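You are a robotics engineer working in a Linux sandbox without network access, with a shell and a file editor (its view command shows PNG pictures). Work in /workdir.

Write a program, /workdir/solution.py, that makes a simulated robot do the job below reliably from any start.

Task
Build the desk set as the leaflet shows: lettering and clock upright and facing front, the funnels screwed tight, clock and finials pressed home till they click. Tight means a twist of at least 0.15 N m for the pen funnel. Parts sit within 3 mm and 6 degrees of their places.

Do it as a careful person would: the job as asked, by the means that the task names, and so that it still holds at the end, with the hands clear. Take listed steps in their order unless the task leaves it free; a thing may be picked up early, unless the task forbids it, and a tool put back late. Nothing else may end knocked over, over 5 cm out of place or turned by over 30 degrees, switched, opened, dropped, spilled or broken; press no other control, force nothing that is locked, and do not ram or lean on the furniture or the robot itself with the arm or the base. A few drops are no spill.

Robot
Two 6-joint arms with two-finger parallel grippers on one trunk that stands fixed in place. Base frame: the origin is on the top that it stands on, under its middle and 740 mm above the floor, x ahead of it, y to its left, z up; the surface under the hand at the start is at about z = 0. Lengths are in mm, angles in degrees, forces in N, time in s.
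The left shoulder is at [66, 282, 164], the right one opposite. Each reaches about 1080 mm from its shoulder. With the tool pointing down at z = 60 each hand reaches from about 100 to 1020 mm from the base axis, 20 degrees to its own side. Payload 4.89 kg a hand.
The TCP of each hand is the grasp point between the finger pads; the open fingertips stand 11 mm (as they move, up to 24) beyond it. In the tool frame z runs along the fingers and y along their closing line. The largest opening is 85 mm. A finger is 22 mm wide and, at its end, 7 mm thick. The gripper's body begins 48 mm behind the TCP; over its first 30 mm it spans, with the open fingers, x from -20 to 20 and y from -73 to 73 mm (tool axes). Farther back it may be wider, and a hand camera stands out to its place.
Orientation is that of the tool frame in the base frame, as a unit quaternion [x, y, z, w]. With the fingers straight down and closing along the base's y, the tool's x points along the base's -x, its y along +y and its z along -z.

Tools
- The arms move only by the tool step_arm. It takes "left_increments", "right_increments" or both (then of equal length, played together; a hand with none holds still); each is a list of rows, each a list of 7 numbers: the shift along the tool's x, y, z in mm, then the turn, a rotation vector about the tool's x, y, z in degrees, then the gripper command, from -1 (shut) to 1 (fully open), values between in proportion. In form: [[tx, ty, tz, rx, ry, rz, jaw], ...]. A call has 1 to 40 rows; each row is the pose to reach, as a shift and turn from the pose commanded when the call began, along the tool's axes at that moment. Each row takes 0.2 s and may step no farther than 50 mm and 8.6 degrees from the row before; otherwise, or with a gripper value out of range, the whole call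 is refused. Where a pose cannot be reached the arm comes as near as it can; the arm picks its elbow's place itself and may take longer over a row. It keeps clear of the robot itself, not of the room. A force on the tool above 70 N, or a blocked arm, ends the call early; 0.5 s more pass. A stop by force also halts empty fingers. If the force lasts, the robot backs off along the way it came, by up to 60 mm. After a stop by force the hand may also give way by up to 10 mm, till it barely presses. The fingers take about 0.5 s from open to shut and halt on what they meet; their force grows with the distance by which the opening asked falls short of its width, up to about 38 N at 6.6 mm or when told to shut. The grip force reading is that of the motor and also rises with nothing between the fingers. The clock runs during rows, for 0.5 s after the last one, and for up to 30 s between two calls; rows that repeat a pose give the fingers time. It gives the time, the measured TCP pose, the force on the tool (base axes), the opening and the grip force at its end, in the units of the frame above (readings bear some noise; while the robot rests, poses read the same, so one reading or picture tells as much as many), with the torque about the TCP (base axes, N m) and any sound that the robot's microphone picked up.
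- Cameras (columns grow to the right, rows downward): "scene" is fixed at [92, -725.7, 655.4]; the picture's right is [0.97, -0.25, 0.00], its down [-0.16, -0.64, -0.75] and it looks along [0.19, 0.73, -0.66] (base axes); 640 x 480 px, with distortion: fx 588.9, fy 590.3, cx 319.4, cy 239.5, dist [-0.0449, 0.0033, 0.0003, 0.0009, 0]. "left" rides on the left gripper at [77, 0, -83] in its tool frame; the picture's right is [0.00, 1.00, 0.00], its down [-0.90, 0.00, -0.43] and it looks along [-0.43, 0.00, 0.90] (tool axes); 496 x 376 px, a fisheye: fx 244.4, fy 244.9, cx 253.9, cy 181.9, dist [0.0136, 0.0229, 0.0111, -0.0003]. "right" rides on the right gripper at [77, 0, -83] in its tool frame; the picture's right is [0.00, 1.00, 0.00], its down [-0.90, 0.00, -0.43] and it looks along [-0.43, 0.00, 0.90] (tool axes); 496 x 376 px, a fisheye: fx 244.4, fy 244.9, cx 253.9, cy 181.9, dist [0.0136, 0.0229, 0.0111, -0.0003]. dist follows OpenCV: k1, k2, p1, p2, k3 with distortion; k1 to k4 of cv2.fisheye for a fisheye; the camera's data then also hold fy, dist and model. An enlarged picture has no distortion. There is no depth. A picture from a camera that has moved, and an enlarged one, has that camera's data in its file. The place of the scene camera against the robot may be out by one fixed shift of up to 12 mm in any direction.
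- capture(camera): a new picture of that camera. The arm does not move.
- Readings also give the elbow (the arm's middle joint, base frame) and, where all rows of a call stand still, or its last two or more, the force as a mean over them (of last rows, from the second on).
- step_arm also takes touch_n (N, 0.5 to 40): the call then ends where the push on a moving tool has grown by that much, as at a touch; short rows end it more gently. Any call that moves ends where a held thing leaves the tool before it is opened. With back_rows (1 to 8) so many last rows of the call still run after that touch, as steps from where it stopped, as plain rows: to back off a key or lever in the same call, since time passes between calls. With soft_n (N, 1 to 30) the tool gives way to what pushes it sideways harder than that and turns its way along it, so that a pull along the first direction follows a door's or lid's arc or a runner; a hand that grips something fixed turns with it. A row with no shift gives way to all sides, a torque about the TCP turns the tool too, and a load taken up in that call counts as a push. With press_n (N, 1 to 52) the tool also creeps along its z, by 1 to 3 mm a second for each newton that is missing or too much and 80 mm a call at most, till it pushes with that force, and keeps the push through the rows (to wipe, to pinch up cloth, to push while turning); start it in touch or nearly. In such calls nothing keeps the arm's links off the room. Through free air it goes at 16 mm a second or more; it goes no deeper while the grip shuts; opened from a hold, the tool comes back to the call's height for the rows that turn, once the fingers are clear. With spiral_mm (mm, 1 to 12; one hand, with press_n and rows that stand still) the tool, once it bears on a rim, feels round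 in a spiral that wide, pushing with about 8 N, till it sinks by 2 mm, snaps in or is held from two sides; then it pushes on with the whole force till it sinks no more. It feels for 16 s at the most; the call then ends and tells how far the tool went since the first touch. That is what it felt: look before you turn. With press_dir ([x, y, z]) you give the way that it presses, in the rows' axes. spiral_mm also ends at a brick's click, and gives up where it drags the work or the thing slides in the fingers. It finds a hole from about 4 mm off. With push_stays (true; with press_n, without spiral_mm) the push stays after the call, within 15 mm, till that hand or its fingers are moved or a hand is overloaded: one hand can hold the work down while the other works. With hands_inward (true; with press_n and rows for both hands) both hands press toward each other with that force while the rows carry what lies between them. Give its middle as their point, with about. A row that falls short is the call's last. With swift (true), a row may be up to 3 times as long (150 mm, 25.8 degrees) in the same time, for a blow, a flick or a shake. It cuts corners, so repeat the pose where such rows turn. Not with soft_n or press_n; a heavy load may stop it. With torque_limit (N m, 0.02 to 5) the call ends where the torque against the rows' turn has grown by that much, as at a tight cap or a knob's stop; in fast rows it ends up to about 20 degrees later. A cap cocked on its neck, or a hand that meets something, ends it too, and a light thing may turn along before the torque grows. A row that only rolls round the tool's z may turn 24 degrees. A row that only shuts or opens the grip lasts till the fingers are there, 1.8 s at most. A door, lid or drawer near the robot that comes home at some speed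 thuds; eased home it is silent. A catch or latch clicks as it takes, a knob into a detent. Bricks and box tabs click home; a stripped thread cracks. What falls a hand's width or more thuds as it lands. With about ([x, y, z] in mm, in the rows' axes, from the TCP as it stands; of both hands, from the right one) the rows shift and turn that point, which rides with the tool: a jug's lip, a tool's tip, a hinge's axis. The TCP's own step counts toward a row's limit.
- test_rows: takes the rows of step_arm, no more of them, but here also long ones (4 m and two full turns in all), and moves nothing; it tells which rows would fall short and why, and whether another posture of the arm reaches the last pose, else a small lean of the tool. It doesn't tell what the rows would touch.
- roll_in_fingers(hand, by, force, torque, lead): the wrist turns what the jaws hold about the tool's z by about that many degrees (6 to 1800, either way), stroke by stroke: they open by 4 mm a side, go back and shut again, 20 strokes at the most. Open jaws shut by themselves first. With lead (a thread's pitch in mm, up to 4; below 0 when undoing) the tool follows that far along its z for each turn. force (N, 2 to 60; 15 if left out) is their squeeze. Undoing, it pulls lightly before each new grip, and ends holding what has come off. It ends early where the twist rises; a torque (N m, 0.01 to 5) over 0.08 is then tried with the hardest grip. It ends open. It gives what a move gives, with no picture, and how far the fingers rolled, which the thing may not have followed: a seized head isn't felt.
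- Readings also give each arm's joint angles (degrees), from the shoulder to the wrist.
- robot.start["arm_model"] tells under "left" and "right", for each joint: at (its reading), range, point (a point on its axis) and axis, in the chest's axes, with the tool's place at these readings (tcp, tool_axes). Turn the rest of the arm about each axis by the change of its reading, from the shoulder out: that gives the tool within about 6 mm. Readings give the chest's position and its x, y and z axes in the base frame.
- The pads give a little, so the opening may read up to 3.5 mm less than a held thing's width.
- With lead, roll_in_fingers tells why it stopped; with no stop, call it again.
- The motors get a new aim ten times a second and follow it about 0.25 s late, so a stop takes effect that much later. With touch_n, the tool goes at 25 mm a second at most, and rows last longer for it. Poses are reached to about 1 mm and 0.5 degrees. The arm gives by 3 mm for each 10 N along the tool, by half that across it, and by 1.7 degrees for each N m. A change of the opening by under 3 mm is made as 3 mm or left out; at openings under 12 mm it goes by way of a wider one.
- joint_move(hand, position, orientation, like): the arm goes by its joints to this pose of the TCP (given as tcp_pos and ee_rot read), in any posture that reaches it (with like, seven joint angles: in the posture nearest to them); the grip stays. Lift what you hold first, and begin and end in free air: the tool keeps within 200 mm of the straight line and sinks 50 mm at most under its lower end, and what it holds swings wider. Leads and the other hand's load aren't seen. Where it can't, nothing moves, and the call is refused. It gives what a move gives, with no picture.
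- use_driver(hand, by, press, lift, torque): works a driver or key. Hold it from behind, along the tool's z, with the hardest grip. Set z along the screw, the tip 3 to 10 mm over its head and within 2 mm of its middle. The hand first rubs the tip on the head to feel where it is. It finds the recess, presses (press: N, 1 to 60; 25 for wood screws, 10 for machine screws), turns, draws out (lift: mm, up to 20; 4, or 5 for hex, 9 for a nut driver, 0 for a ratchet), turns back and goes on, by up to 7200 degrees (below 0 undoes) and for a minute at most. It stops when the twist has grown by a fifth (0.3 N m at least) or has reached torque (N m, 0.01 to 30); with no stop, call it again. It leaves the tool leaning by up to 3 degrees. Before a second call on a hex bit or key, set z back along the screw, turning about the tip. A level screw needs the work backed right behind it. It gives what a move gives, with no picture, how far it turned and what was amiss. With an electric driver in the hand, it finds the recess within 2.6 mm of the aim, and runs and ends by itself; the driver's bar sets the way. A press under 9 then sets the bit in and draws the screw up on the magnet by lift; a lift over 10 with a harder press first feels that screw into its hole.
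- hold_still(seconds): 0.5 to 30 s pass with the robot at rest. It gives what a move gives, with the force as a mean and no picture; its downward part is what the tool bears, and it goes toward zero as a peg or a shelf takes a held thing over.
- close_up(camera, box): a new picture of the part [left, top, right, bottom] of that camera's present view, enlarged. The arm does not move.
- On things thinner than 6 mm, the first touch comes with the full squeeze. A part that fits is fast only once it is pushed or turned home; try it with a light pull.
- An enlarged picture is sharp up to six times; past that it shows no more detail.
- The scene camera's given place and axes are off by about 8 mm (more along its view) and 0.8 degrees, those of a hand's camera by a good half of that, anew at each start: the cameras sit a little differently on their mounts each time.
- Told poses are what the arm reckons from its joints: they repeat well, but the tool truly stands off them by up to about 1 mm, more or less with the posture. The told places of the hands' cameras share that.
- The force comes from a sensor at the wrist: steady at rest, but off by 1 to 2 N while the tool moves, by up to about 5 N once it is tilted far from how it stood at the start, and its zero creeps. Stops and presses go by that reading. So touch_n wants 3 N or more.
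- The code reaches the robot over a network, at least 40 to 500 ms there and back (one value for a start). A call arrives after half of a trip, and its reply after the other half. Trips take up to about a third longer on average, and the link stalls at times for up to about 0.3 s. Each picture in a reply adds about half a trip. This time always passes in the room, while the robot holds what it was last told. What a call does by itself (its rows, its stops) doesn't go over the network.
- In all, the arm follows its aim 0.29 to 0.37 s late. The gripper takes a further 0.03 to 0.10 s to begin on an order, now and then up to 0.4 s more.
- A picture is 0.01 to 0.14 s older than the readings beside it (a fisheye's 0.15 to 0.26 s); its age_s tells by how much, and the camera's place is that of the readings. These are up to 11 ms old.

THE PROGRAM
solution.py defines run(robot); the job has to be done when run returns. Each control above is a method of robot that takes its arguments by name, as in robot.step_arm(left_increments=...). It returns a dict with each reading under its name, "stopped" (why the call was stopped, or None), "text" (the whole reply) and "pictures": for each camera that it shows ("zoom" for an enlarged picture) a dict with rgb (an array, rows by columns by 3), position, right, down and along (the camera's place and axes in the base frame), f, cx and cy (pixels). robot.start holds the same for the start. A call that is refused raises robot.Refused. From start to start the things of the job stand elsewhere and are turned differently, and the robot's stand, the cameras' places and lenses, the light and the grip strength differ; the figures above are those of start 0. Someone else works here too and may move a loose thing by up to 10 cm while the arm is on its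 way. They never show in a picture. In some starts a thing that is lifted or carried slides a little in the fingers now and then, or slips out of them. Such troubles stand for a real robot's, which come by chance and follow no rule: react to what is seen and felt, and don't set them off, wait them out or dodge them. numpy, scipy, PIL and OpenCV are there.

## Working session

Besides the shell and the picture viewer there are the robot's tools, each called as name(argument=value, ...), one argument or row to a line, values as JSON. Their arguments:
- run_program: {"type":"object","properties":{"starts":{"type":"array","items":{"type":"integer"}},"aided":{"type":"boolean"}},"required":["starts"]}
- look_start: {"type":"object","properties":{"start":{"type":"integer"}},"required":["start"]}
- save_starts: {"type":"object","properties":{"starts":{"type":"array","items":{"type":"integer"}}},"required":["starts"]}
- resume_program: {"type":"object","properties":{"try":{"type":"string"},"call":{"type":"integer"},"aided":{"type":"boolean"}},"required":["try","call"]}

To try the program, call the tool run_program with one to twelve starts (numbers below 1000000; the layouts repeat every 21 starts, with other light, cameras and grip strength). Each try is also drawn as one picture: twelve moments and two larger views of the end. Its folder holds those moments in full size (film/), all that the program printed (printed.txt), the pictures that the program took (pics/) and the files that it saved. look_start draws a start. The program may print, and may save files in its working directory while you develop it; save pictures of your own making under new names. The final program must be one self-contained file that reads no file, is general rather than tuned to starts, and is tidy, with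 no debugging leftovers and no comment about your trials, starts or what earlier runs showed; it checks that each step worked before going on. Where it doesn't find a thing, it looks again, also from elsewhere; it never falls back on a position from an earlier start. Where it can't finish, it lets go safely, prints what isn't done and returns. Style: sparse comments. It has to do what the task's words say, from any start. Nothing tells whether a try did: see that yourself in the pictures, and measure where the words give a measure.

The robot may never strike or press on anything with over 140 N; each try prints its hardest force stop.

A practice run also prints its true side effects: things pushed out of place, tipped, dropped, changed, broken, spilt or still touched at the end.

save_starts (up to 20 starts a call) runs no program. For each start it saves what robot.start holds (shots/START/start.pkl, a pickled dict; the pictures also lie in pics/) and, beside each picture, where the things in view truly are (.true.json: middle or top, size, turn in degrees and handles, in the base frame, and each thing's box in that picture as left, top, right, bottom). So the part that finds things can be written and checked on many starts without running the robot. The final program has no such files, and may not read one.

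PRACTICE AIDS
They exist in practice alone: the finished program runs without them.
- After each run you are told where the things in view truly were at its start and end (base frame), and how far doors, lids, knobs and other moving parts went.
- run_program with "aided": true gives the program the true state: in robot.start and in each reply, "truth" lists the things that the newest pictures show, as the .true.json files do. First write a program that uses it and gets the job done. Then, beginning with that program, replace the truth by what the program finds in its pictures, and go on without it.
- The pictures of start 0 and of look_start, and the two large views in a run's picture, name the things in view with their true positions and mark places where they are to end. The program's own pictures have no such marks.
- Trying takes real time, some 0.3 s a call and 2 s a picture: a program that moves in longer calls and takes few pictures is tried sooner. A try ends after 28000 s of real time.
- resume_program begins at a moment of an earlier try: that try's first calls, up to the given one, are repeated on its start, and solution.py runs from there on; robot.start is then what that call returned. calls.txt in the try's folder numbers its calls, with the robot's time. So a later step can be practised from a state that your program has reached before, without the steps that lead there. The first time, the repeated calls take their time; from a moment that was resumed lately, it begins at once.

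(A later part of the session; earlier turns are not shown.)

```bash
cd /workdir; cat dev/p4_sight.py; cat dev/p3_view.py
```

```text
# ---------------------------------------------------------------- fitting outlines

HIDDEN, OWN = 255, 16


def sketch(view, camera, T, pieces, sunk):
    """The pieces' outlines in a view, in drawing order, as (piece, corners in the room, corners in the picture)."""
    eye, drawn = apply(inv(T), camera[:3, 3]), []
    for piece in sorted(pieces, key=lambda p: (p.layer, -np.linalg.norm(p.middle - eye))):
        if piece.face is not None and unit(eye - piece.middle) @ piece.face < 0.04:
            continue
        points = apply(T, piece.points)
        if points[:, 2].max() > sunk:
            points[:, 2] = np.maximum(points[:, 2], sunk)
            uv = np.clip(view.project(points, camera), -6000, 6000)
            hull = cv2.convexHull(np.float32(uv), returnPoints=False)[:, 0]
            drawn.append((piece, points[hull], uv[hull]))
    return drawn


def paint(canvas, uv, value, origin=0):
    cv2.fillConvexPoly(canvas, np.int32(np.round((uv - origin) * 8)), int(value), cv2.LINE_8, 3)


def backdrop(view, thing, others):
    """The colours of other things behind this one, and where something stands before it."""
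    behind = np.zeros(view.rgb.shape[:2], np.uint8)
    before = view.fingers.copy()
    eye = view.camera[:3, 3]
    depth = np.linalg.norm(thing.middle - eye) if thing and not thing.kind.fixture else np.inf
    for other in others:
        if other is not thing and not other.kind.fixture and view.shows(other.middle_in(view), -300):
            nearer = np.linalg.norm(other.middle_in(view) - eye) < depth
            for piece, _, uv in sketch(view, view.camera, other.pose_in(view), other.pieces, other.sunk):
                paint(*((before, uv, 1) if nearer else (behind, uv, piece.colour)))
    return behind, cv2.dilate(before, np.ones((5, 5), np.uint8))


def outline(view, camera, T, thing, scene):
    """Points on each piece's visible edges: in the room, in the picture, their normals, and if the colour ends there."""
    drawn = sketch(view, camera, T, thing.pieces, thing.sunk)
    canvas, colours = scene[0].copy(), np.arange(256)
    for k, (piece, _, uv) in enumerate(drawn):
        paint(canvas, uv, OWN + k)
        colours[OWN + k] = piece.colour
    canvas[scene[1] > 0] = HIDDEN
    canvas = np.pad(canvas[4:-4, 4:-4], 4, constant_values=HIDDEN)
    found = []
    for k, (piece, points, uv) in enumerate(drawn):
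        sides = np.roll(uv, -1, 0) - uv
        ends = np.r_[0, np.cumsum(np.linalg.norm(sides, axis=1))]
        if ends[-1] < 12:
            continue
        count = int(np.clip(ends[-1] / 6, 16, 240))
        along = (np.arange(count) + 0.5) * ends[-1] / count
        side = np.searchsorted(ends, along) - 1
        share = ((along - ends[side]) / np.diff(ends)[side])[:, None]
        P = points[side] + share * (np.roll(points, -1, 0) - points)[side]
        at, normal = view.project(P, camera), unit(sides[side][:, ::-1] * [1, -1])
        normal *= np.sign(dot(normal, at - uv.mean(0)))
        inner, outer = (canvas[tuple(np.clip(np.round(at + s * normal).astype(int), 0, len(canvas) - 1).T[::-1])]
                        for s in (-1.4, 1.8))
        border = colours[outer] != piece.colour
        keep = (inner == OWN + k) & (outer < OWN + k) & (P[:, 2] > thing.sunk + 0.3)
        keep &= border | (piece.colour == PLAIN) | (piece.face is not None)
        if keep.any():
            found.append((piece, P[keep], at[keep], normal[keep], border[keep]))
    return found


def find_edges(view, piece, at, normal, border, reach):
    """For each point, the way in pixels to the edge along its normal, and how surely it is that edge."""
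    half = int(np.ceil(reach)) + 4
    steps = np.arange(-half, half + 1.0)
    u, v = np.float32(at.T[:, :, None] + normal.T[:, :, None] * steps)
    colour = cv2.remap(view.balanced, u, v, cv2.INTER_LINEAR, borderMode=cv2.BORDER_REPLICATE)
    slope = np.linalg.norm(colour[:, 4:-2] - colour[:, 2:-4], axis=2)
    sure = ramp(slope, 0.015, 0.06)
    if piece.colour != PLAIN or piece.against:
        like = cv2.remap(view.mask(piece.against or piece.colour), u, v, cv2.INTER_LINEAR, borderMode=cv2.BORDER_REPLICATE)
        like = like / (-255 if piece.against else 255)
        drop = np.maximum(like[:, :-6] - like[:, 6:], like[:, 1:-5] - like[:, 5:-1])
        sure = sure * np.where(border[:, None] | bool(piece.against), np.clip(2 * drop + 0.1, 0.02, 1), 1)
    score = np.sqrt(slope) * sure * np.exp(-0.7 * (steps[3:-3] / max(reach, 2)) ** 2)
    rows, best = np.arange(len(at)), np.clip(score.argmax(1), 1, score.shape[1] - 2)
    for _ in range(2):
        best = np.clip(best + np.argmax([slope[rows, best + d] for d in (-1, 0, 1)], 0) - 1, 1, score.shape[1] - 2)
    a, b, c = (slope[rows, best + d] for d in (-1, 0, 1))
    return steps[3 + best] + np.clip(0.5 * (c - a) / np.maximum(2 * b - a - c, 1e-6), -1, 1), sure[rows, best]


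def fit(thing, views, spread, others=(), reaches=(5, 3, 1.5, 0.8, 0.6), axes=np.eye(3), loose=0.25):
    """The pose that lays the thing's edges on those in the views, and the share of edges that were found.

    spread tells how far the pose may be from the thing's present one (three shifts and three turns about the axes).
    loose is how far each view but the last may be off. In each view the outline may also be a little fat or lean.
    """
    T, centre = thing.T.copy(), thing.pivot
    scenes = [backdrop(v, thing, others) for v in views]
    both = np.kron(np.eye(2), axes)
    give = np.array([[loose, loose, 0.12]] * (len(views) - 1) + [[0.05, 0.05, 0.12]])
    prior = np.diag(np.r_[np.zeros(6), give.ravel() ** -2.0])
    prior[:6, :6] = both @ np.diag(np.array(spread, float) ** -2) @ both.T
    slips, shares = np.zeros((len(views), 3)), []
    for reach in reaches:
        middle = apply(T, centre)
        H, shares = prior.copy(), []
        g = -prior @ np.r_[middle - apply(thing.T, centre), rotvec(T @ inv(thing.T)), slips.ravel()]
        for k, view in enumerate(views):
            across = np.linalg.svd(unit(middle - view.camera[:3, 3])[None])[2][1:]
            camera, scale = moved(view.camera, -slips[k, :2] @ across), view.scale(middle)
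            rows = []
            for piece, P, at, normal, border in outline(view, camera, T, thing, scenes[k]):
                way, sure = find_edges(view, piece, at, normal, border, max(reach * scale, 2))
                m = np.c_[normal, -dot(normal, at - view.centre) / view.f] @ camera[:3, :3].T
                fat = np.full(len(P), 1.0 if piece.face is None else 0.0)
                error = way * apply(inv(camera), P)[:, 2] / view.f - fat * slips[k, 2]
                rows.append(np.c_[m, np.radians(np.cross(P - middle, m)), m @ across.T, fat, error, sure, 0 * fat + piece.trust])
            if not rows:
                continue
            rows = np.vstack(rows)
            J, (error, sure, trust) = rows[:, :9], rows[:, 9:].T
            noise = 0.07 + 0.35 / scale
            weight = trust * sure / (1 + (error / max(0.45 * reach, 2 * noise)) ** 2) * min(1, 25 / len(rows)) / noise ** 2
            own = np.r_[0:6, 6 + 3 * k:9 + 3 * k]
            H[np.ix_(own, own)] += J.T @ (J * weight[:, None])
            g[own] += J.T @ (weight * error)
            shares.append(np.average((sure > 0.35) * (np.abs(error) < 0.2 + 1.3 / scale), weights=trust) * min(1, len(rows) / 12))
        step = np.linalg.solve(H, g)
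        T = frame(middle + step[:3]) @ turn(step[3:6], 1) @ frame(-middle) @ T
        slips += step[6:].reshape(-1, 3)
    return T, float(np.mean(sorted(shares)[len(shares) // 3:])) if shares else 0.0


def stencil(view, thing, T, scene=None):
    """Weights that pick out the thing's main colour at this pose: their corner, the weights, and the colours drawn."""
    drawn = sketch(view, view.camera, T, thing.pieces, thing.sunk)
    corners = np.vstack([uv for _, _, uv in drawn])
    rim = int(np.clip(2.0 * view.scale(T[:3, 3]), 2, 8))
    low = np.clip(corners.min(0) - rim - 2, 0, len(view.rgb)).astype(int)
    high = np.clip(corners.max(0) + rim + 3, 0, len(view.rgb)).astype(int)
    if np.prod(high - low) < 0.6 * np.prod(np.ptp(corners, axis=0)) + 20:
        return None
    window = np.s_[low[1]:high[1], low[0]:high[0]]
    canvas = np.zeros(high[::-1] - low[::-1], np.uint8) if scene is None else scene[0][window].copy()
    for piece, _, uv in drawn:
        paint(canvas, uv, OWN + piece.colour, low)
    key = thing.kind.colours[0]
    whole = np.count_nonzero(canvas == OWN + key)
    if scene is not None:
        canvas[scene[1][window] > 0] = HIDDEN
    inside = canvas == OWN + key
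    if np.count_nonzero(inside) < max(0.4 * whole, 8):
        return None
    border = cv2.dilate(np.uint8(inside), np.ones((2 * rim + 1,) * 2, np.uint8)).astype(bool)
    border &= (canvas % OWN != key) & (canvas != HIDDEN) & (canvas != OWN + PLAIN)
    return window, np.float32(inside / inside.sum() - border / max(border.sum(), 1)) / 255, canvas


def cover(view, thing, T, scene=None):
    """How well the thing's colours at this pose fill their places in the view and end there; None if it is out of sight."""
    found = stencil(view, thing, T, scene)
    if found is None:
        return None
    window, weights, canvas = found
    key, *others = thing.kind.colours
    score = float(np.sum(view.mask(key)[window] * weights))
    second = max(others, key=lambda colour: np.sum(canvas == OWN + colour), default=None)
    if second and np.any(canvas == OWN + second):
        score *= 0.3 + 0.7 * ramp(view.mask(second)[window][canvas == OWN + second].mean(), 30, 170)
    return score


def sampled(layer, view, T, points):
    """A layer of the view at rows of points on a part."""
    return cv2.remap(layer, np.float32(view.project(apply(T, points))), None, cv2.INTER_LINEAR)


def mark_seen(kind, T, view):
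    """How much the view speaks for (above zero) or against the part's mark being where this pose puts it."""
    light = np.log(0.1 + view.balanced[..., 1])
    if kind is PILLAR:
        inside, outside = sampled(light, view, T, [[(r, side * y, 52) for r in np.linspace(3.8, 6.2, 6) for side in (1, -1)]
                                                   for y in (0.85, 1.95)])
        return 3 * abs(np.mean(outside - inside))
    facing = ramp(-unit(apply(inv(T), view.camera[:3, 3]) - kind.middle)[1], 0.15, 0.35)
    if kind is CASE:
        spokes = [[r * heading(a) for r in np.linspace(16, 23, 15)] for a in ANY_ROLL]
        seen = np.median(np.ptp(sampled(light, view, T @ RECESS, spokes), axis=1)) / 0.22
    else:
        letters = [[(x, -1, z) for x in np.linspace(-30, 30, 90)] for z in np.linspace(14, 22, 8)]
        seen = sampled(view.mask(GOLD), view, T, letters).mean() / 20
    return 1.5 * facing * min(seen - 1, 1)


def sign_end(pose):
    """The upper and the lower corner at the end of a held sign that lies under the camera."""
    return np.array([(42.5, 0, 34), (42.5, 0, 0)]) * (np.sign(pose[0, 0]), 1, 1)


def corner_rays(view, pose):
    """The rays, in the tool's frame, to the two corners of that end. The base or a pillar must lie behind it."""
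    upper, lower = sign_end(pose)
    path = view.project(apply(view.tool @ pose, [upper * (0.47, 1, 1), upper, lower, lower - 70 * Z]))
    rows = np.arange(min(path[0, 1], len(view.rgb) - 1), max(path[:, 1].min(), 0), -0.5)
    uv = np.c_[np.interp(-rows, -path[:, 1], path[:, 0]), rows]
    colour = cv2.remap(view.balanced, np.float32(uv + np.outer((-1, 0, 1), (1, 0))[:, None]), None, cv2.INTER_LINEAR)
    r, g, b = np.log(colour.mean(0) + 0.05).T
    step = np.linalg.norm(gaussian_filter1d([0.5 * g, 3 * (g - r), 5 * (g - b)], 4, order=1), axis=0)
    end, length = np.argmax((g - r > 0.27) | (g - b > 0.55)), max(2 * (path[1, 1] - path[2, 1]), 30)
    span = np.arange(max(end - int(1.9 * length), 0), max(end - int(0.2 * length) - 12, 1))
    return view.rays(uv[[span[np.argmax(step[span])], end]]) @ view.tool[:3, :3]


def calibrate(hand, base, views):
    """Finds where the hand's camera truly sits from its views of the base's sockets; returns the base's pose."""
    def found(view, x, y):
        marks = Thing(SOCKETS, base.T @ shift(x, y))
        marks.T = fit(marks, [view], (9, 9, 7, 0.3, 0.3, 2), reaches=(10, 8, 5, 3, 1.5))[0]
        return fit(marks, [view], (5, 5, 5, 2, 2, 2), reaches=(1.5, 1, 0.6, 0.6))

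    corners, seen = np.vstack([p.points for p in FRAMES[::2]]), []
    for view in views:
        T, share = max((found(view, *at) for at in itertools.product((0, -9, 9), repeat=2)), key=lambda f: f[1])
        if share > 0.6:
            seen.append((view, view.project(apply(T, corners))))
    if len(seen) < 4:
        raise Trouble(f'the {hand.name} camera does not see the sockets well enough')
    spread = np.r_[50, 50, 0.7, 0.15, 0.15, 10, 4, 4, 7, 0.5, 0.5, 0.5, np.tile([0.15, 0.15, 0.15, 0.06, 0.06, 0.06], len(seen))]
    level = upright(base.T[:3, 3] * [1, 1, 0], yaw_of(base.T))

    def errors(x):
        points, lens = apply(level @ twist(x[:6]), corners), LENS @ twist(x[6:12])
        return np.concatenate([x / spread] + [(v.project(points, v.tool @ twist(off) @ lens) - uv).ravel() / 0.12
                                              for (v, uv), off in zip(seen, x[12:].reshape(-1, 6))])

    x = least_squares(errors, np.zeros(len(spread)), max_nfev=12).x
    hand.lens = LENS @ twist(x[6:12])
    return level @ twist(x[:6])


# ---------------------------------------------------------------- pictures

PLAIN, GOLD, WOOD, RED, GREEN, DARK, PALE, SLATE = range(8)


def ramp(value, low, high):
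    return np.clip((value - low) / (high - low), 0, 1)


def table_colour(views):
    """The colour of the bare table, which fills most of these views."""
    pixels = np.vstack([v.rgb[::6, ::6].reshape(-1, 3) for v in views]).astype(float) + 1
    light = pixels.sum(1)
    pixels = pixels[light > np.percentile(light, 45)]
    return np.median(pixels / pixels[:, 1:2], axis=0) * np.median(pixels[:, 1])


class View:
    """An enlarged, undistorted picture with the pose of the tool that took it."""

    def __init__(self, picture, hand):
        self.rgb, self.f = picture['rgb'], picture['f']
        self.centre = np.array([picture['cx'], picture['cy']])
        axes = Rotation.from_matrix(np.c_[picture['right'], picture['down'], picture['along']]).as_matrix()
        told = frame(picture['position'], axes)
        hand.mounts.append(untwist(inv(hand.T @ LENS) @ told))
        self.tool = told @ inv(LENS @ twist(np.mean(hand.mounts[:18], axis=0)))
        self.hand, self.width = hand, hand.width
        self.masks = {}

    @property
    def camera(self):
        return self.tool @ self.hand.lens

    def project(self, points, camera=None):
        c = apply(inv(self.camera if camera is None else camera), points)
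        return self.centre + self.f * c[..., :2] / np.maximum(c[..., 2:], 1.0)

    def rays(self, uv):
        d = (np.asarray(uv, float) - self.centre) / self.f
        return unit(np.concatenate([d, np.ones(d.shape[:-1] + (1,))], -1) @ self.camera[:3, :3].T)

    def on_level(self, uv, z):
        d, o = self.rays(uv), self.camera[:3, 3]
        return o + d * (z - o[2]) / np.minimum(d[..., 2:], -1e-3)

    def scale(self, point):
        """Pixels to the millimetre at this point."""
        return self.f / max(apply(inv(self.camera), point)[2], 20)

    def shows(self, point, margin=0):
        uv = self.project(point)
        return np.all((uv > margin) & (uv < np.array(self.rgb.shape[1::-1]) - margin))

    @property
    def balanced(self):
        if 'rgb' not in self.masks:
            self.masks['rgb'] = cv2.GaussianBlur(self.rgb / self.hand.white, (0, 0), 0.8).astype(np.float32)
        return self.masks['rgb']

    def mask(self, colour):
        """How much each pixel looks like this colour, from 0 to 255."""
        if colour not in self.masks:
            r, g, b = np.moveaxis(self.balanced + 0.05, 2, 0)
            warm, yellow, light = np.log(r / g), np.log(g / b), np.maximum(r, g) - 0.05
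            gold = ramp(yellow - 1.3 * np.maximum(np.abs(warm - 0.07) - 0.07, 0), 0.07, 0.22)
            soft = {GOLD: gold,
                    WOOD: ramp(warm, 0.06, 0.17) * ramp(yellow, 0.01, 0.08) * (1 - gold),
                    RED: ramp(warm - yellow, 0.3, 0.65),
                    GREEN: ramp(-warm, 0.08, 0.24) * ramp(yellow, -0.02, 0.06),
                    DARK: ramp(-np.log(light + 0.02), 0.95, 1.35) * ramp(np.abs(warm), 0.3, 0.15),
                    PALE: ramp(np.minimum(g, b), 0.55, 0.95) * ramp(yellow, 0.3, 0.15),
                    SLATE: ramp(-yellow, 0.025, 0.065) * ramp(light, 0.95, 0.75) * ramp(np.abs(warm), 0.2, 0.12)}
            self.masks.update({k: np.uint8(255 * m) for k, m in soft.items()})
        return self.masks[colour]

    @property
    def fingers(self):
        if 'fingers' not in self.masks:
            self.masks['fingers'] = cover = np.zeros(self.rgb.shape[:2], np.uint8)
            spheres = carried(self.tool, finger_beads(self.width))
            for uv, bead in zip(self.project(spheres[:, :3]), spheres):
                cv2.circle(cover, np.int32(uv).tolist(), int((bead[3] + 1.2) * self.scale(bead[:3])), 1, -1)
        return self.masks['fingers']


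def snap(hand, points=None, box=None):
    """Takes a close-up that holds all the points, or the given box of the hand camera's picture."""
    optics = hand.optics
    rows, columns = optics['rgb'].shape[:2]
    if box is None:
        c = apply(inv(hand.T @ hand.lens), points)
        angle = np.arctan2(np.hypot(c[:, 0], c[:, 1]), c[:, 2])
        angle = angle * (1 + sum(k * angle ** (2 * i + 2) for i, k in enumerate(optics['dist'])))
        uv = [optics['cx'], optics['cy']] + optics['f'] * angle[:, None] * unit(c[:, :2])
        half = min(max(np.ptp(uv, axis=0).max() / 2, 36), rows / 2 - 1)
        middle = np.clip((uv.min(0) + uv.max(0)) / 2, half, [columns - 1 - half, rows - 1 - half])
        box = np.r_[middle - half, middle + half]
    picture = hand.robot.close_up(camera=hand.name, box=[int(v) for v in box])['pictures']['zoom']
    return View(picture, hand)
```

```bash
cd /workdir; ls runs/049_start40/pics | awk -F_ '$1>=395 && $1<=402' | head; ls runs/049_start39/pics | awk -F_ '$1>=305 && $1<=312'; ls runs/049_start40/pics | head -5; ls runs/049_start40/pics | wc -l; grep -h "base .*share" runs/04[69]*/log.txt | awk '{print $NF}' | sort -n | awk '{a[NR]=$1} END{print NR, a[1],a[2],a[3],a[4],a[5],a[10],a[20],a[50],a[100],a[int(NR/2)]}'
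```

```text
395_zoom.json
395_zoom.png
305_zoom.json
305_zoom.png
310_zoom.json
310_zoom.png
312_zoom.json
312_zoom.png
000_left.json
000_left.png
000_right.json
000_right.png
000_scene.json
646
965 0.32 0.34 0.37 0.46 0.48 0.54 0.57 0.63 0.69 0.89
```

```bash
cd /workdir; ls runs/049_start40/pics | grep png | sed -n 95,135p | tr '\n' ' '; echo; grep -n close_up runs/049_start40/calls.txt | awk '{print NR": "$0}' | sed -n 100,125p; cat dev/p0_dbg.py dev/p8_dbg.py
```

```text
369_zoom.png 371_zoom.png 379_zoom.png 382_zoom.png 384_zoom.png 387_zoom.png 395_zoom.png 405_zoom.png 407_zoom.png 410_zoom.png 417_zoom.png 420_zoom.png 429_zoom.png 432_zoom.png 434_zoom.png 437_zoom.png 445_zoom.png 448_zoom.png 456_zoom.png 457_zoom.png 458_zoom.png 460_zoom.png 461_zoom.png 462_zoom.png 465_zoom.png 467_zoom.png 469_zoom.png 478_zoom.png 479_zoom.png 480_zoom.png 482_zoom.png 483_zoom.png 484_zoom.png 486_zoom.png 487_zoom.png 488_zoom.png 491_zoom.png 492_zoom.png 493_zoom.png 495_zoom.png 496_zoom.png 
100: 361:361 820.4 s close_up
101: 364:364 832.0 s close_up
102: 371:371 844.5 s close_up
103: 374:374 849.5 s close_up
104: 382:382 863.5 s close_up
105: 385:385 870.8 s close_up
106: 387:387 873.0 s close_up
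107: 390:390 884.6 s close_up
108: 398:398 899.9 s close_up
109: 400:400 904.4 s close_up
110: 408:408 923.9 s close_up
111: 409:409 924.4 s close_up
112: 410:410 924.7 s close_up
113: 412:412 927.6 s close_up
114: 413:413 928.0 s close_up
115: 414:414 928.4 s close_up
116: 417:417 935.7 s close_up
117: 419:419 938.9 s close_up
118: 421:421 941.4 s close_up
119: 429:429 972.0 s close_up
120: 430:430 972.4 s close_up
121: 431:431 972.8 s close_up
122: 433:433 975.9 s close_up
123: 434:434 976.3 s close_up
124: 435:435 976.7 s close_up
125: 437:437 979.5 s close_up
import pickle, time, base64, types  # dbg
import numpy as np  # dbg
np.set_printoptions(precision=2, suppress=True, linewidth=200)  # dbg
SAVED, CLOCKS, CALLS, RESUME, TRUTH = {}, [], [0], None, {}  # dbg
STEPS, STOP, SKIP = [], None, ()  # dbg
def exit(): raise SystemExit  # dbg
import builtins, io  # dbg
LOG = io.StringIO()  # dbg
def log(*a): builtins.print('%4.0f' % CLOCKS[-1] if CLOCKS else '', *a, file=LOG if CALLS[0] else None)  # dbg
def print(*a): log(*a); CALLS[0] and builtins.print('%4.0f' % CLOCKS[-1] if CLOCKS else '', *a)  # dbg
def keep(v, name, things=()):  # dbg
    import cv2  # dbg
    SAVED['%03d %s' % (sum('tool' in d for d in SAVED.values()), name)] = dict(png=cv2.imencode('.png', v.rgb)[1], f=v.f, centre=v.centre, tool=v.tool, width=v.width, name=v.hand.name, lens=v.hand.lens, white=v.hand.white,  # dbg
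        things=[(t.kind.name, t.pose_in(v).copy(), t.sunk, t.holder is v.hand) for t in things])  # dbg
class Counted:  # dbg
    def __init__(self, robot):  # dbg
        self.robot, self.Refused, self.start = robot, robot.Refused, dict(robot.start)  # dbg
        if RESUME:  # dbg
            self.start.update(RESUME['start']); CALLS[0] = RESUME['call']  # dbg
    def __getattr__(self, name):  # dbg
        def call(**kw):  # dbg
            r = getattr(self.robot, name)(**kw); CALLS[0] += 1  # dbg
            if r.get('truth'): TRUTH['last'] = r['truth']  # dbg
            return r  # dbg
        return call  # dbg
def mark(cell, steps, name, **more):  # dbg
    ts = cell.things  # dbg
    at = lambda t: next((k for k, u in enumerate(ts) if u is t), None)  # dbg
    s = cell.robot.start  # dbg
    SAVED['ckpt %d %s' % (CALLS[0], name)] = dict(call=CALLS[0], more=more, fixed=list(cell.fixed), base=at(cell.base),  # dbg
        start=dict(arm_model=s['arm_model'], pictures={n: {**s['pictures'][n], 'rgb': s['pictures'][n]['rgb'] * 0} for n in ('left', 'right')}),  # dbg
        things=[(t.kind.name, t.T.copy(), t.sunk, at(t.seat), t.settled) for t in ts], steps=[(at(p.thing), 0) for p in steps],  # dbg
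        hands=[(h.lens, h.white, list(h.mounts), h.asked, h.held and (at(h.held.thing), h.held.pose, h.held.width, h.held.point)) for h in cell.hands])  # dbg
    log('ckpt', CALLS[0], name)  # dbg
def restore(cell, steps):  # dbg
    R = RESUME  # dbg
    kinds = {k.name: k for k in globals().values() if isinstance(k, Kind)}  # dbg
    ts = cell.things = [Thing(kinds[n], T, sunk) for n, T, sunk, _, _ in R['things']]  # dbg
    get = lambda k: None if k is None else ts[k]  # dbg
    for t, (*_, seat, settled) in zip(ts, R['things']): t.seat, t.settled, t.oriented, t.fitted = get(seat), settled, seat == R['base'], seat == R['base']  # dbg
    if len(R['steps']) < len(steps): steps.pop(1); steps[0].kind = CASED_CLOCK  # dbg
    for p, (k, done) in zip(steps, R['steps']): p.thing = get(k)  # dbg
    cell.base, cell.fixed = get(R['base']), R['fixed']  # dbg
    for h in cell.hands: h.calibrated = True  # dbg
    for h, (h.lens, h.white, h.mounts, h.asked, held) in zip(cell.hands, R['hands']):  # dbg
        if held: h.held = Load(ts[held[0]], *(tuple(held[1:]) + (ts[held[0]].kind.grips[0].point,))[:3]); ts[held[0]].holder = h; ts[held[0]].oriented = True  # dbg
    return R['more']  # dbg
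def truths(*words):  # dbg
    for t in TRUTH.get('last', ()):  # dbg
        if any(w in t['name'] for w in words): log('    true', t['name'], t['centre'], 'yaw', t['yaw'], 'tilt', t['tilt'])  # dbg
def balk(hand, reply):  # dbg
    other = Hand(hand.robot, 'left' if hand.name == 'right' else 'right'); other.reply = reply  # dbg
    a, b = arm_beads(hand, hand.q, hand.width), arm_beads(other, other.q, other.width)  # dbg
    d = np.linalg.norm(a[:, None, :3] - b[:, :3], axis=2) - a[:, 3:] - b[:, 3]  # dbg
    log('    balk', hand.name, hand.q.round(1).tolist(), other.q.round(1).tolist(), hand.width, other.width, 'gap %.1f' % d.min(), np.unravel_index(d.argmin(), d.shape), 'trunk %.1f' % block_gap(TRUNK, a[6:]))  # dbg
_run = run  # dbg
def run(robot):  # dbg
    try: _run(robot)  # dbg
    except SystemExit: pass  # dbg
    finally: pickle.dump(SAVED, open('x.pkl', 'wb')); open('log.txt', 'w').write(LOG.getvalue())  # dbg
```

```bash
cd /workdir; n=$(grep close_up runs/049_start39/calls.txt | awk '$2<674' | wc -l); a=$(ls runs/049_start39/pics | grep zoom.png | sed -n "$((n-1))p"); b=$(ls runs/049_start39/pics | grep zoom.png | sed -n "${n}p"); echo $a $b; python3 -c "
import cv2,numpy as np
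f=['runs/049_start40/pics/445_zoom.png','runs/049_start40/pics/448_zoom.png','runs/049_start39/pics/$a','runs/049_start39/pics/$b']
im=[cv2.resize(cv2.imread(p),(400,400)) for p in f]
cv2.imwrite('/tmp/o.png',np.hstack(im))"
```

```text
348_zoom.png 350_zoom.png
```

View /tmp/o.png

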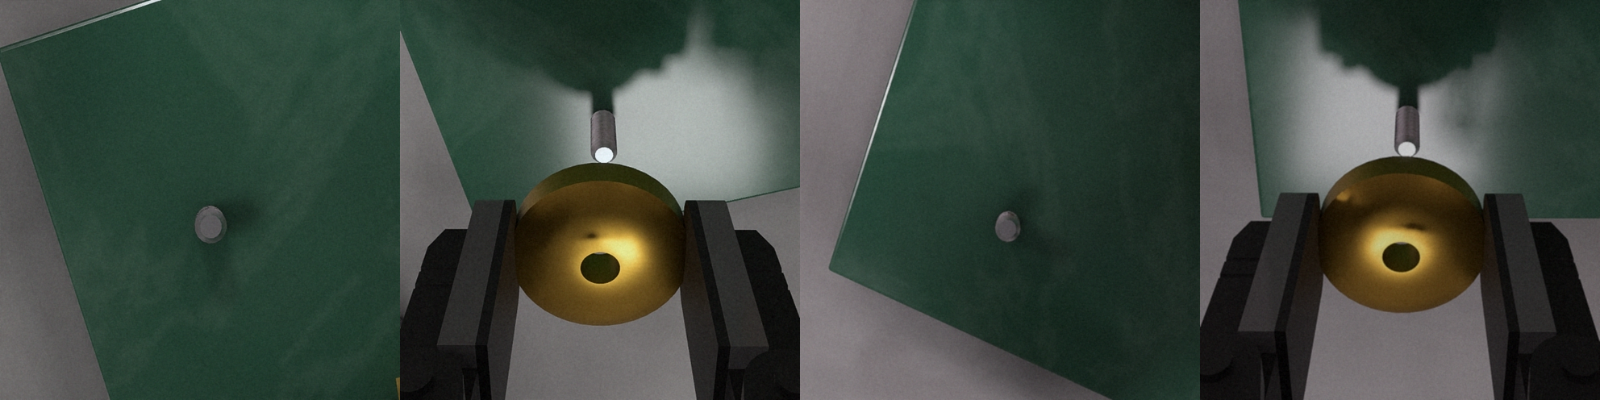

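```bash
cd /workdir; awk '$1+0>=165 && $1+0<=345' runs/049_start40/log.txt | cut -c1-230; echo; grep -h "Trying again" runs/04[369]*/log.txt | sed 's/^ *[0-9]* //' | sort | uniq -c | sort -rn | cut -c1-200
```

```text
 172   pre-grasp [ 0.59 -0.7  -0.6  -0.07  0.03 -0.11] share 0.93
 178   feel None left -0.52 off [ 0.28 -0.5   0.51  0.11 -0.13  0.06] F [0.2 0.  0.4] 
 180   width 56.0 44.2 F [0.  0.  0.3]
 182 ckpt 74 held clock case
 193   load [ 0.38  0.49 -0.04  0.05  0.12 -0.03] shares [ 0.97  0.89 15.  ] 56.0
 198   feel None left 0.22 off [-0.13 -0.39 -0.6   0.07 -0.03  0.19] F [-0.3 -0.1  2.9] 
 201 ckpt 81 clock case
 210   examined clock case right [1.0] [-0.67  0.99 -0.37]
 210   marks [ 1.2  -1.07  0.   -1.09]
 210   at [ 389.1  -159.64   43.78] axis [ 0. -0.  1.] yaw 20.2 share 1.00 True
 210 clock case right cost 4 tilt 0 to place
 212   pre-grasp [ 0.05 -0.19 -0.1  -0.01  0.02 -0.  ] share 1.00
 218   feel None left 0.09 off [-0.09 -0.1  -0.09  0.04 -0.08  0.25] F [ 0.6  0.2 -0.2] 
 220   width 56.0 44.2 F [0.8 0.3 0.1]
 222   not taken stopped in row 9 (right hand): the held thing left the tool; the commanded pose is now the measured one 28.4
 226 Trying again: the clock case did not come with the fingers.
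 226 ckpt 95 clock case
 240   examined clock case right [0.98] [-0.15 -0.06 -0.05]
 240   marks [ 2.7  0.  -0.9  0. ]
 240   at [ 389.07 -159.83   43.71] axis [ 0. -0.  1.] yaw 20.3 share 0.95 True
 240 clock case right cost 4 tilt 0 to place
 242   pre-grasp [ 0.07  0.08 -0.24  0.03 -0.01 -0.01] share 0.94
 248   feel None left -0.59 off [ 0.16 -0.21  0.59 -0.16  0.25  0.09] F [0.5 0.  0.3] 
 250   width 56.0 43.4 F [0.5 0.  0.2]
 252 ckpt 107 held clock case
 255   base [ 0.07 -0.28  0.08 -0.   -0.    0.02] share 0.99
 258   load [-0.28  0.3   0.82  0.08 -1.28  0.32] shares [0.53 0.57 8.  ] 56.0
 258   base [-0.41  0.01  0.   -0.01  0.    0.  ] share 0.99
 261   above [ 0.91  0.19 -0.26  0.02  0.08  0.26] push 0.3
 262   above [-0.09 -0.59  0.21  0.2  -0.06 -0.24] push 0.4
 265   slid None False short 7.49 [-0.77 -0.75 -7.51 -0.03  0.73 -0.24] F [0.  1.5 8.7] 
 268   slid None False short 7.49 [-1.07 -0.8  -7.52  0.03  0.98 -0.24] F [-0.6  2.1  7.9] 
 270 Trying again: the clock case does not go in.
 272 ckpt 118 clock case
 272 ckpt 118 held clock case
 274   base [ 0.37  0.06 -0.15 -0.    0.   -0.03] share 0.99
 276   load [ 0.03  0.19  0.    0.    0.03 -0.01] shares [0.65 0.61 8.  ] 56.0
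 276   base [-0.17 -0.1   0.08 -0.01 -0.    0.01] share 0.99
 279   above [ 1.13  0.3  -0.22  0.21 -0.2   0.22] push -0.2
 281   above [-0.01 -0.8   0.24 -0.06  0.19 -0.28] push 0.3
 284   slid None False short 7.56 [-0.73 -0.65 -7.58  0.02  1.17 -0.19] F [-1.2  2.1  7.7] 
 286   slid None False short 7.36 [-1.87 -0.53 -7.41 -0.05  1.98 -0.11] F [2.2 0.8 6.6] 
 289 Trying again: the clock case does not go in.
 290 ckpt 129 clock case
 290 ckpt 129 held clock case
 294   load [-0.41  0.21  3.66 -0.22  1.52 -0.46] shares [0.6  0.79 8.  ] 56.0
 298   feel None left -0.23 off [ 0.16  0.05  0.22 -0.05 -0.2   0.23] F [ 0.8  0.2 -0.3] 
 302 ckpt 135 clock case
 317   examined clock case left [1.0] [ 2.2   2.13 -0.52]
 317   marks [ 1.2  -1.01  0.   -0.98]
 317   at [132.09  24.09  43.71] axis [-0.  0.  1.] yaw 58.6 share 1.00 True
 317 clock case left cost 4 tilt 0 to place
 320   pre-grasp [ 0.27  0.06 -0.44  0.01 -0.05  0.01] share 1.00
 326   feel None left -0.39 off [ 0.1  -0.05  0.39  0.35  0.22  0.09] F [ 1.1 -0.2  0. ] 
 327   width 56.0 44.1 F [ 0.9  0.  -0.2]
 330 ckpt 148 held clock case
 337   base [ 0.91  0.19 -0.36 -0.   -0.   -0.24] share 1.00
 339   load [-0.4   0.54 -0.   -0.19  0.07  0.06] shares [0.99 0.89 8.  ] 56.0
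 339   base [-0.26  0.08 -0.08  0.   -0.    0.01] share 0.90
 342   above [ 0.28  0.01 -0.33  0.1   0.2  -0.26] push 0.9
 344   above [ 0.37  0.02 -0.23 -0.27 -0.24  0.22] push 0.6

      6 Trying again: the clock case slid in the fingers.
      5 Trying again: the clock case does not go in.
      4 Trying again: the sign does not go down.
      3 Trying again: the sign slid in the fingers.
      3 Trying again: the left arm can't take the finial that way.
      3 Trying again: the clock is not where it was.
      3 Trying again: no rosette is to be seen.
      2 Trying again: the seat of the rosette is not where it was.
      2 Trying again: the rosette is not where it was.
      2 Trying again: the rosette did not come with the fingers.
      2 Trying again: the pillar is not where it was.
      2 Trying again: the pillar did not come with the fingers.
      2 Trying again: the left hand finds no place to look from.
      2 Trying again: the funnel slid in the fingers.
      2 Trying again: the finial did not come with the fingers.
      2 Trying again: the finial did not click.
      2 Trying again: the clock slid in the fingers.
      2 Trying again: the clock does not go in.
      2 Trying again: the clock did not come with the fingers.
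      2 Trying again: a finger met something at the funnel.
      1 Trying again: the seat of the finial is not where it was.
      1 Trying again: the pillar slipped.
      1 Trying again: the pillar slid in the fingers.
      1 Trying again: the left hand was stopped on its way: left hand out of reach, approached as far as the arm can.
      1 Trying again: the finial slipped.
      1 Trying again: the finial is not where it was.
      1 Trying again: the finial has moved.
      1 Trying again: the finial had to be put down.
      1 Trying again: the clock has moved.
      1 Trying again: the clock case is not where it was.
      1 Trying again: the clock case did not come with the fingers.
      1 Trying again: no funnel is to be seen.
      1 Trying again: a finger met something at the finial.
```

```bash
cd /workdir; cat dev/p4_kinds.py
```

```text
# ---------------------------------------------------------------- the things
# A part's origin is the middle of its foot, z is up and -y is its front. The clock's z points out of its dial.

class Piece:
    """A convex part of a thing, or with a face a flat patch. Higher layers are drawn later; marks tell twin poses apart."""

    def __init__(self, colour, points, layer=0, face=None, trust=1.0, against=None, mark=False):
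        self.colour, self.points, self.layer, self.face = colour, np.array(points, float), layer, face
        self.middle, self.trust, self.against, self.mark = self.points.mean(0), trust, against, mark


def lathe(*profile, sides=40):
    rim = np.array([heading(a) for a in np.arange(sides) * 360 / sides])
    return np.vstack([r * rim + z * Z for r, z in profile])


def ball(radius, z):
    return lathe(*[(radius * np.cos(a), z + radius * np.sin(a)) for a in np.linspace(-1.5, 1.5, 17)], sides=28)


def cuboid(low, high):
    return np.unique(np.array(list(itertools.product(*zip(low, high))), float), axis=0)


def plate(x, y, z, half_x, half_y):
    return cuboid((x - half_x, y - half_y, z), (x + half_x, y + half_y, z))


class Grip:
    """The tool's pose in a part's frame: the fingers close across the point, and their tips stand beyond it."""

    def __init__(self, point, width, beyond, roll, tilt=0, aside=0.0, cost=0.0):
        self.tool = frame(point) @ turn(Z, roll) @ turn(Y, tilt) @ DOWN @ shift(aside, 0, beyond - tip(width))
        self.point, self.width, self.cost = np.array(point, float), width, cost


def corner_grip(z, width, roll, tilt, cost=0.0):
    """A slanting grip whose pads reach down the part's axis to this height with a corner."""
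    return Grip(z * Z, width, 0, roll, tilt, 11 * np.sign(tilt), cost)


def placed(T, grips):
    for grip in grips:
        grip.tool, grip.point = T @ grip.tool, apply(T, grip.point)
    return grips


def upended(height, grips):
    return placed(shift(z=height) @ turn(Y, 180), grips)


def slantwise(width, heights, depths, rolls=(0, 180, 10, 190, -10, 170), cost=0.0):
    """Grips that suit a part both lying and standing: the pads' corners reach so deep past its axis when it lies."""
    return [Grip(z * Z - np.sign(tilt) * depth * heading(roll), width, 0, roll, tilt, -11 * np.sign(tilt),
                 cost + abs(z - heights[0]) / 3 + 2 * (depths[0] - depth) + abs(wrap(roll, 90)))
            for z in heights for depth in depths for roll in rolls for tilt in (35, 45, 55, -35, -45)]


def crosswise(width, heights, depths, rolls=(0, 180, 10, 190, -10, 170)):
    """Grips that carry a lying part as it lies."""
    return [Grip((0, 0, z), width, beyond, roll, side * tilt,
                 cost=abs(z - heights[0]) / 2 + 2 * (depths[0] - beyond) + abs(wrap(roll, 90)) / 2 + abs(tilt - 90) / 4)
            for z in heights for beyond in depths for roll in rolls for side in (1, -1) for tilt in (90, 70, 110, 130)]


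def leaning(z, width, tilts):
    """Grips on a standing round part that has no room straight above it."""
    return [corner_grip(z, width, roll, tilt, abs(tilt) / 5) for roll in range(0, 360, 20) for tilt in tilts]


def face_down(height, width):
    """Grips on a disc that lies on its face: slanting ones turn it over, straight ones carry it as it lies."""
    return upended(height, leaning(0.9, width, (60, 53, -42)) + [Grip((0, 0, 5), width, 4, roll) for roll in range(0, 360, 30)])


def endwise(middle, length, depths):
    """Grips on both ends of a lying part."""
    return placed(shift(z=middle) @ turn(Y, 90),
                  [corner_grip(-depth, length, roll, tilt, 15 - depth + abs(tilt) / 5)
                   for depth in depths for roll in (90, 270) for tilt in (0, 20, -20, 35, -35, 50, -50)])


class Kind:
    """What a thing looks like, the room it takes, how it may rest, and how it is held to fit it or to turn it.

    release is how much wider the fingers open to leave it in its place.
    """

    def __init__(self, name, colours, pieces, blocks=None, ups=(Z,), twins=(), grips=(), turning=(), release=9, fixture=False):
        self.name, self.colours, self.pieces, self.release, self.fixture = name, colours, pieces, release, fixture
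        self.points = np.vstack([p.points for p in pieces])
        self.low, self.high = self.points.min(0), self.points.max(0)
        self.middle, self.radius = (self.low + self.high) / 2, np.linalg.norm(self.high - self.low) / 2
        self.blocks = blocks or [block(self.low, self.high)]
        self.round = len(self.blocks[0][1]) == 2
        self.rests = [self.resting(unit(np.array(up, float))) for up in ups]
        self.twins = [frame(self.middle) @ R @ frame(-self.middle) for R in (np.eye(4), *twins)]
        self.grips, self.turning = list(grips), list(turning)
        grid = [np.linspace(a + 2, b - 2, int((b - a) / 14) + 2) for a, b in zip(self.low, self.high)]
        self.beads = np.array([(*p, 2.0) for p in itertools.product(*grid)])

    def resting(self, up):
        """The pose on the level z = 0 with this direction of the part upward and its middle over the origin."""
        R = turn(unit(np.cross(up, Z)) if abs(up[2]) < 0.999 else Y, angle_between(up, Z))
        return moved(R, np.r_[-apply(R, self.middle)[:2], -apply(R, self.points)[:, 2].min()])


class Thing:
    def __init__(self, kind, T, sunk=-50.0, seat=None):
        self.kind, self.T, self.sunk, self.seat = kind, T, sunk, seat
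        self.holder, self.settled, self.oriented, self.fitted, self.laid = None, False, False, False, []

    @property
    def pieces(self):
        return [piece for piece in self.kind.pieces if self.oriented or not piece.mark]

    @property
    def middle(self):
        return apply(self.T, self.kind.middle)

    @property
    def pivot(self):
        """The point about which the part may lean: between the pads, or in the hole that it stands in."""
        if self.holder:
            return self.holder.held.point
        depth = self.sunk - self.T[2, 3]
        return Z * depth / 2 if depth > 0 else self.kind.middle

    def pose_in(self, view):
        return view.tool @ self.holder.held.pose if self.holder is view.hand else self.T

    def middle_in(self, view):
        return apply(self.pose_in(view), self.kind.middle)

    def blocks(self):
        return [(self.T @ T, half) for T, half in self.kind.blocks]


def socket(x, y, half_x, half_y):
    return [Piece(GOLD, plate(x, y, TOP, half_x + 1.15, half_y + 1.15), 1, Z),
            Piece(PLAIN, plate(x, y, TOP, half_x, half_y), 2, Z, against=GOLD)]


def slab(half_x, half_y, top):
    return [Piece(SLATE, cuboid((-half_x, -half_y, 0), (half_x, half_y, top)), trust=0.5),
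            Piece(SLATE, plate(0, 0, top, half_x, half_y), 1, Z)]


TOP, STUD_TOP = 22.0, 39.0
CASE_AT, PILLARS_AT, STUDS_AT = (0, 26), [(-46, -34), (46, -34)], [(-88, 18), (88, 18)]
RACK_TOP, BOARD_TOP = 36.0, 12.0
ANY_ROLL, SQUARE = range(0, 360, 15), range(0, 360, 90)
HALF_TURNS = [turn(axis, 180) for axis in (X, Y, Z)]

FRAMES = socket(*CASE_AT, 29.4, 12.4) + socket(*PILLARS_AT[0], 8.17, 8.17) + socket(*PILLARS_AT[1], 8.17, 8.17)
SOCKETS = Kind('sockets', [GOLD], FRAMES)
BASE = Kind('base', [GREEN],
            [Piece(GREEN, cuboid((-120, -58, 0), (120, 58, TOP)), trust=0.3), *FRAMES,
             *[Piece(PLAIN, lathe((3, TOP), (3, 37.8), (1.8, STUD_TOP)) + (*at, 0), 3, against=GREEN) for at in STUDS_AT]],
            [block((-120, -58, 0), (120, 58, TOP)), *[rod(3, TOP, STUD_TOP, *at) for at in STUDS_AT]], fixture=True)
SOCKET_WIDTH = 41
SOCKET_GRIPS = [Grip((*CASE_AT, TOP), SOCKET_WIDTH, 7, roll) for roll in (90, 270)]
RACK = Kind('rack', [SLATE], slab(55, 100, RACK_TOP), fixture=True)
BOARD = Kind('board', [SLATE], slab(55, 100, BOARD_TOP),
             [block((-55, -100, 0), (55, 100, BOARD_TOP)),
              *[rod(2.5, 0, top, x, y) for x in (-28, 28) for y, top in ((-70, 17), (0, 20), (70, 22))]], fixture=True)
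NEXT_DOOR = Kind("neighbour's work", [SLATE], slab(105, 50, 37),
                 [block((-120, -58, 0), (120, 70, 38)), block((-110, -38, 0), (110, 70, 120)), block((-130, 55, 0), (200, 600, 170)),
                  block((-25, -45, 0), (310, 600, 12), shift(150) @ turn(Y, -60)), block((230, -45, 0), (400, 600, 200))],
                 fixture=True)
LEAFLET = Kind('leaflet', [GREEN],
               [Piece(GREEN, apply(shift(y=-96.5) @ turn(X, 60), cuboid((58.5, 15.3, 0), (196.7, 81.9, 0))))],
               [block((-213, 0, -12), (213, 310, 3), shift(y=-96.5) @ turn(X, 60)),
                block((-213, -35, 0), (213, 100, 105)), block((-213, 20, 0), (213, 100, 205))], fixture=True)

RECESS = shift(0, -11, 60) @ turn(X, 90)
CASE = Kind('clock case', [WOOD],
            [Piece(WOOD, cuboid((-28, -11, 0), (28, 11, 88))),
             Piece(WOOD, apply(RECESS, lathe((19.6, 0))), 1, -Y, mark=True)],
            ups=(-Y, Z, X), twins=HALF_TURNS,
            grips=[Grip((0, 0, 66), 56, 6, roll) for roll in (90, 270)],
            turning=slantwise(56, (56,), (9.8,), (90, 270)) + upended(88, slantwise(56, (56,), (9.8,), (90, 270)))
            + crosswise(56, (44, 28, 60), (7,), (90, 270)) + slantwise(22, (56,), (21,), (0, 180)))
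CLOCK = Kind('clock', [GOLD, PALE, DARK],
             [Piece(DARK, lathe((17.5, 0), (18.5, 1), (18.5, 7.5)), trust=0.3),
              Piece(GOLD, lathe((22.5, 7.5), (22.5, 14.8), (21, 17))),
              Piece(PALE, lathe((19, 17)), 1, Z, against=GOLD),
              Piece(RED, [(0, 9.9, 17), (-3, 17.1, 17), (3, 17.1, 17)], 2, Z, trust=2, mark=True)],
             [rod(22.5, 0, 17)], ups=(Z, -Z), release=21,
             grips=[corner_grip(8.8, 45, 90 + roll, tilt, abs(tilt - 50) / 5 + abs(roll) / 4)
                    for roll in (0, 22, -22, 45, -45, 58, -58) for tilt in (35, 42, 50, 57, 63)],
             turning=[Grip((0, 0, 12), 45, 8, roll) for roll in ANY_ROLL] + leaning(2, 45, (20, -20, 35)) + face_down(17, 45))
CLOCK_IN_CASE = shift(0, -3.5, 60) @ turn(X, 90)
CASED_CLOCK = Kind('cased clock', [WOOD, PALE],
                   [CASE.pieces[0], *[Piece(p.colour, apply(CLOCK_IN_CASE, p.points), p.layer, -Y if p.layer else None, against=p.against)
                                      for p in CLOCK.pieces[1:]]],
                   CASE.blocks + [(CLOCK_IN_CASE @ T, half) for T, half in CLOCK.blocks], ups=(-Y, Z, X), grips=CASE.grips,
                   turning=[grip for grip in CASE.turning if grip.width > 45])
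PILLAR = Kind('pillar', [GOLD],
              [Piece(GOLD, cuboid((-6.9, -6.9, 0), (6.9, 6.9, 52))),
               Piece(GOLD, plate(0, 0, 52, 6.9, 6.9), 1, Z, mark=True),
               Piece(GOLD, plate(4.95, 0, 52, 1.95, 1.38), 2, Z, mark=True),
               Piece(GOLD, cuboid((6.9, -1.38, 17), (6.9, 1.38, 52)), 2, X, trust=0.5, mark=True),
               Piece(GOLD, lathe((2.8, 52), (2.8, 56.2), (1.55, 58)), 3)],
              [block((-7, -7, 0), (7, 7, 52)), rod(2.8, 52, 58)],
              ups=(Z, X), twins=[turn(Z, a) for a in (90, 180, 270)],
              grips=[Grip((0, 0, 42), 14, 10, roll, cost=2 * (roll % 180 > 0)) for roll in SQUARE],
              turning=slantwise(14, (36,), (6,), SQUARE) + crosswise(14, (27, 14, 40), (5,), SQUARE))
SIGN = Kind('sign', [DARK],
            [Piece(PLAIN, cuboid((-42.5, -1, 0), (42.5, 1, 34))),
             Piece(DARK, cuboid((-42.5, -1, 0), (42.5, -1, 34)), 1, -Y),
             Piece(PLAIN, plate(0, 0, 34, 42.5, 1), 2, Z)],
            ups=(-Y,), twins=[turn(Z, 180)],
            grips=[Grip((0, 0, 27), 2, 8, roll) for roll in (0, 180)], release=4)
FINIAL = Kind('finial', [GOLD],
              [Piece(GOLD, lathe((8, 0), (8, 8.85), (3.6, 11.3))), Piece(GOLD, ball(7.45, 17.4))],
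              [rod(8, 0, 25)], ups=(Z, (1, 0, -0.05)),
              grips=[Grip((0, 0, 6), 16, 4, roll) for roll in ANY_ROLL],
              turning=slantwise(16, (16.5, 19), (6.6, 5)) + crosswise(16, (11, 3, 20), (5.5, 2.5))
              + endwise(12.4, 25, (6, 3)) + leaning(1, 16, (20, -20, 35)))
ROSETTE = Kind('rosette', [GOLD],
               [Piece(GOLD, lathe((16, 0), (16, 6), (10, 8), (3.5, 9))), Piece(GOLD, lathe((3.46, 9)), 1, Z, trust=0.5)],
               [rod(16, 0, 9)], ups=(Z, (0.67, 0, 0.74)),
               grips=[Grip((0, 0, 4), 32, 3, roll) for roll in ANY_ROLL],
               turning=leaning(0.7, 32, (15, -15, 30, -30, 42, -42)) + face_down(9, 32))
FUNNEL = Kind('funnel', [DARK, GOLD],
              [Piece(DARK, lathe((9.1, 0), (11.6, 55.2))), Piece(GOLD, lathe((12.25, 55.2), (12.25, 60))),
               Piece(DARK, lathe((10.55, 60)), 1, Z, against=GOLD)],
              [rod(12, 0, 60)], ups=(Z, (1, 0, 0.045), (1, 0, 0.3), (1, 0, -0.2)),
              grips=[Grip((0, 0, 50), 24, 12, roll) for roll in ANY_ROLL],
              turning=slantwise(22, (44, 54, 32), (9, 5.5)) + crosswise(22, (36, 48, 22, 12), (7, 3.5))
              + endwise(30, 60, (7.5, 3)) + leaning(37, 24, (20, -20, 35)))
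PEN = Kind('pen', [RED],
           [Piece(GOLD, lathe((0.6, 0), (4.4, 14))), Piece(RED, lathe((4.4, 14), (5.2, 30), (5.2, 68))),
            Piece(GOLD, lathe((5.7, 68), (5.7, 72.5))), Piece(RED, lathe((5.2, 72.5), (2.7, 148), (1.2, 150)))],
           [rod(5.7, 0, 150)], ups=((1, 0, 0.0),),
           grips=[Grip((0, 0, 112), 8, 12, roll) for roll in ANY_ROLL] + slantwise(10, (96,), (4.2,), (0, 180), 20),
           turning=crosswise(11, (70, 45, 95), (4,)))
```

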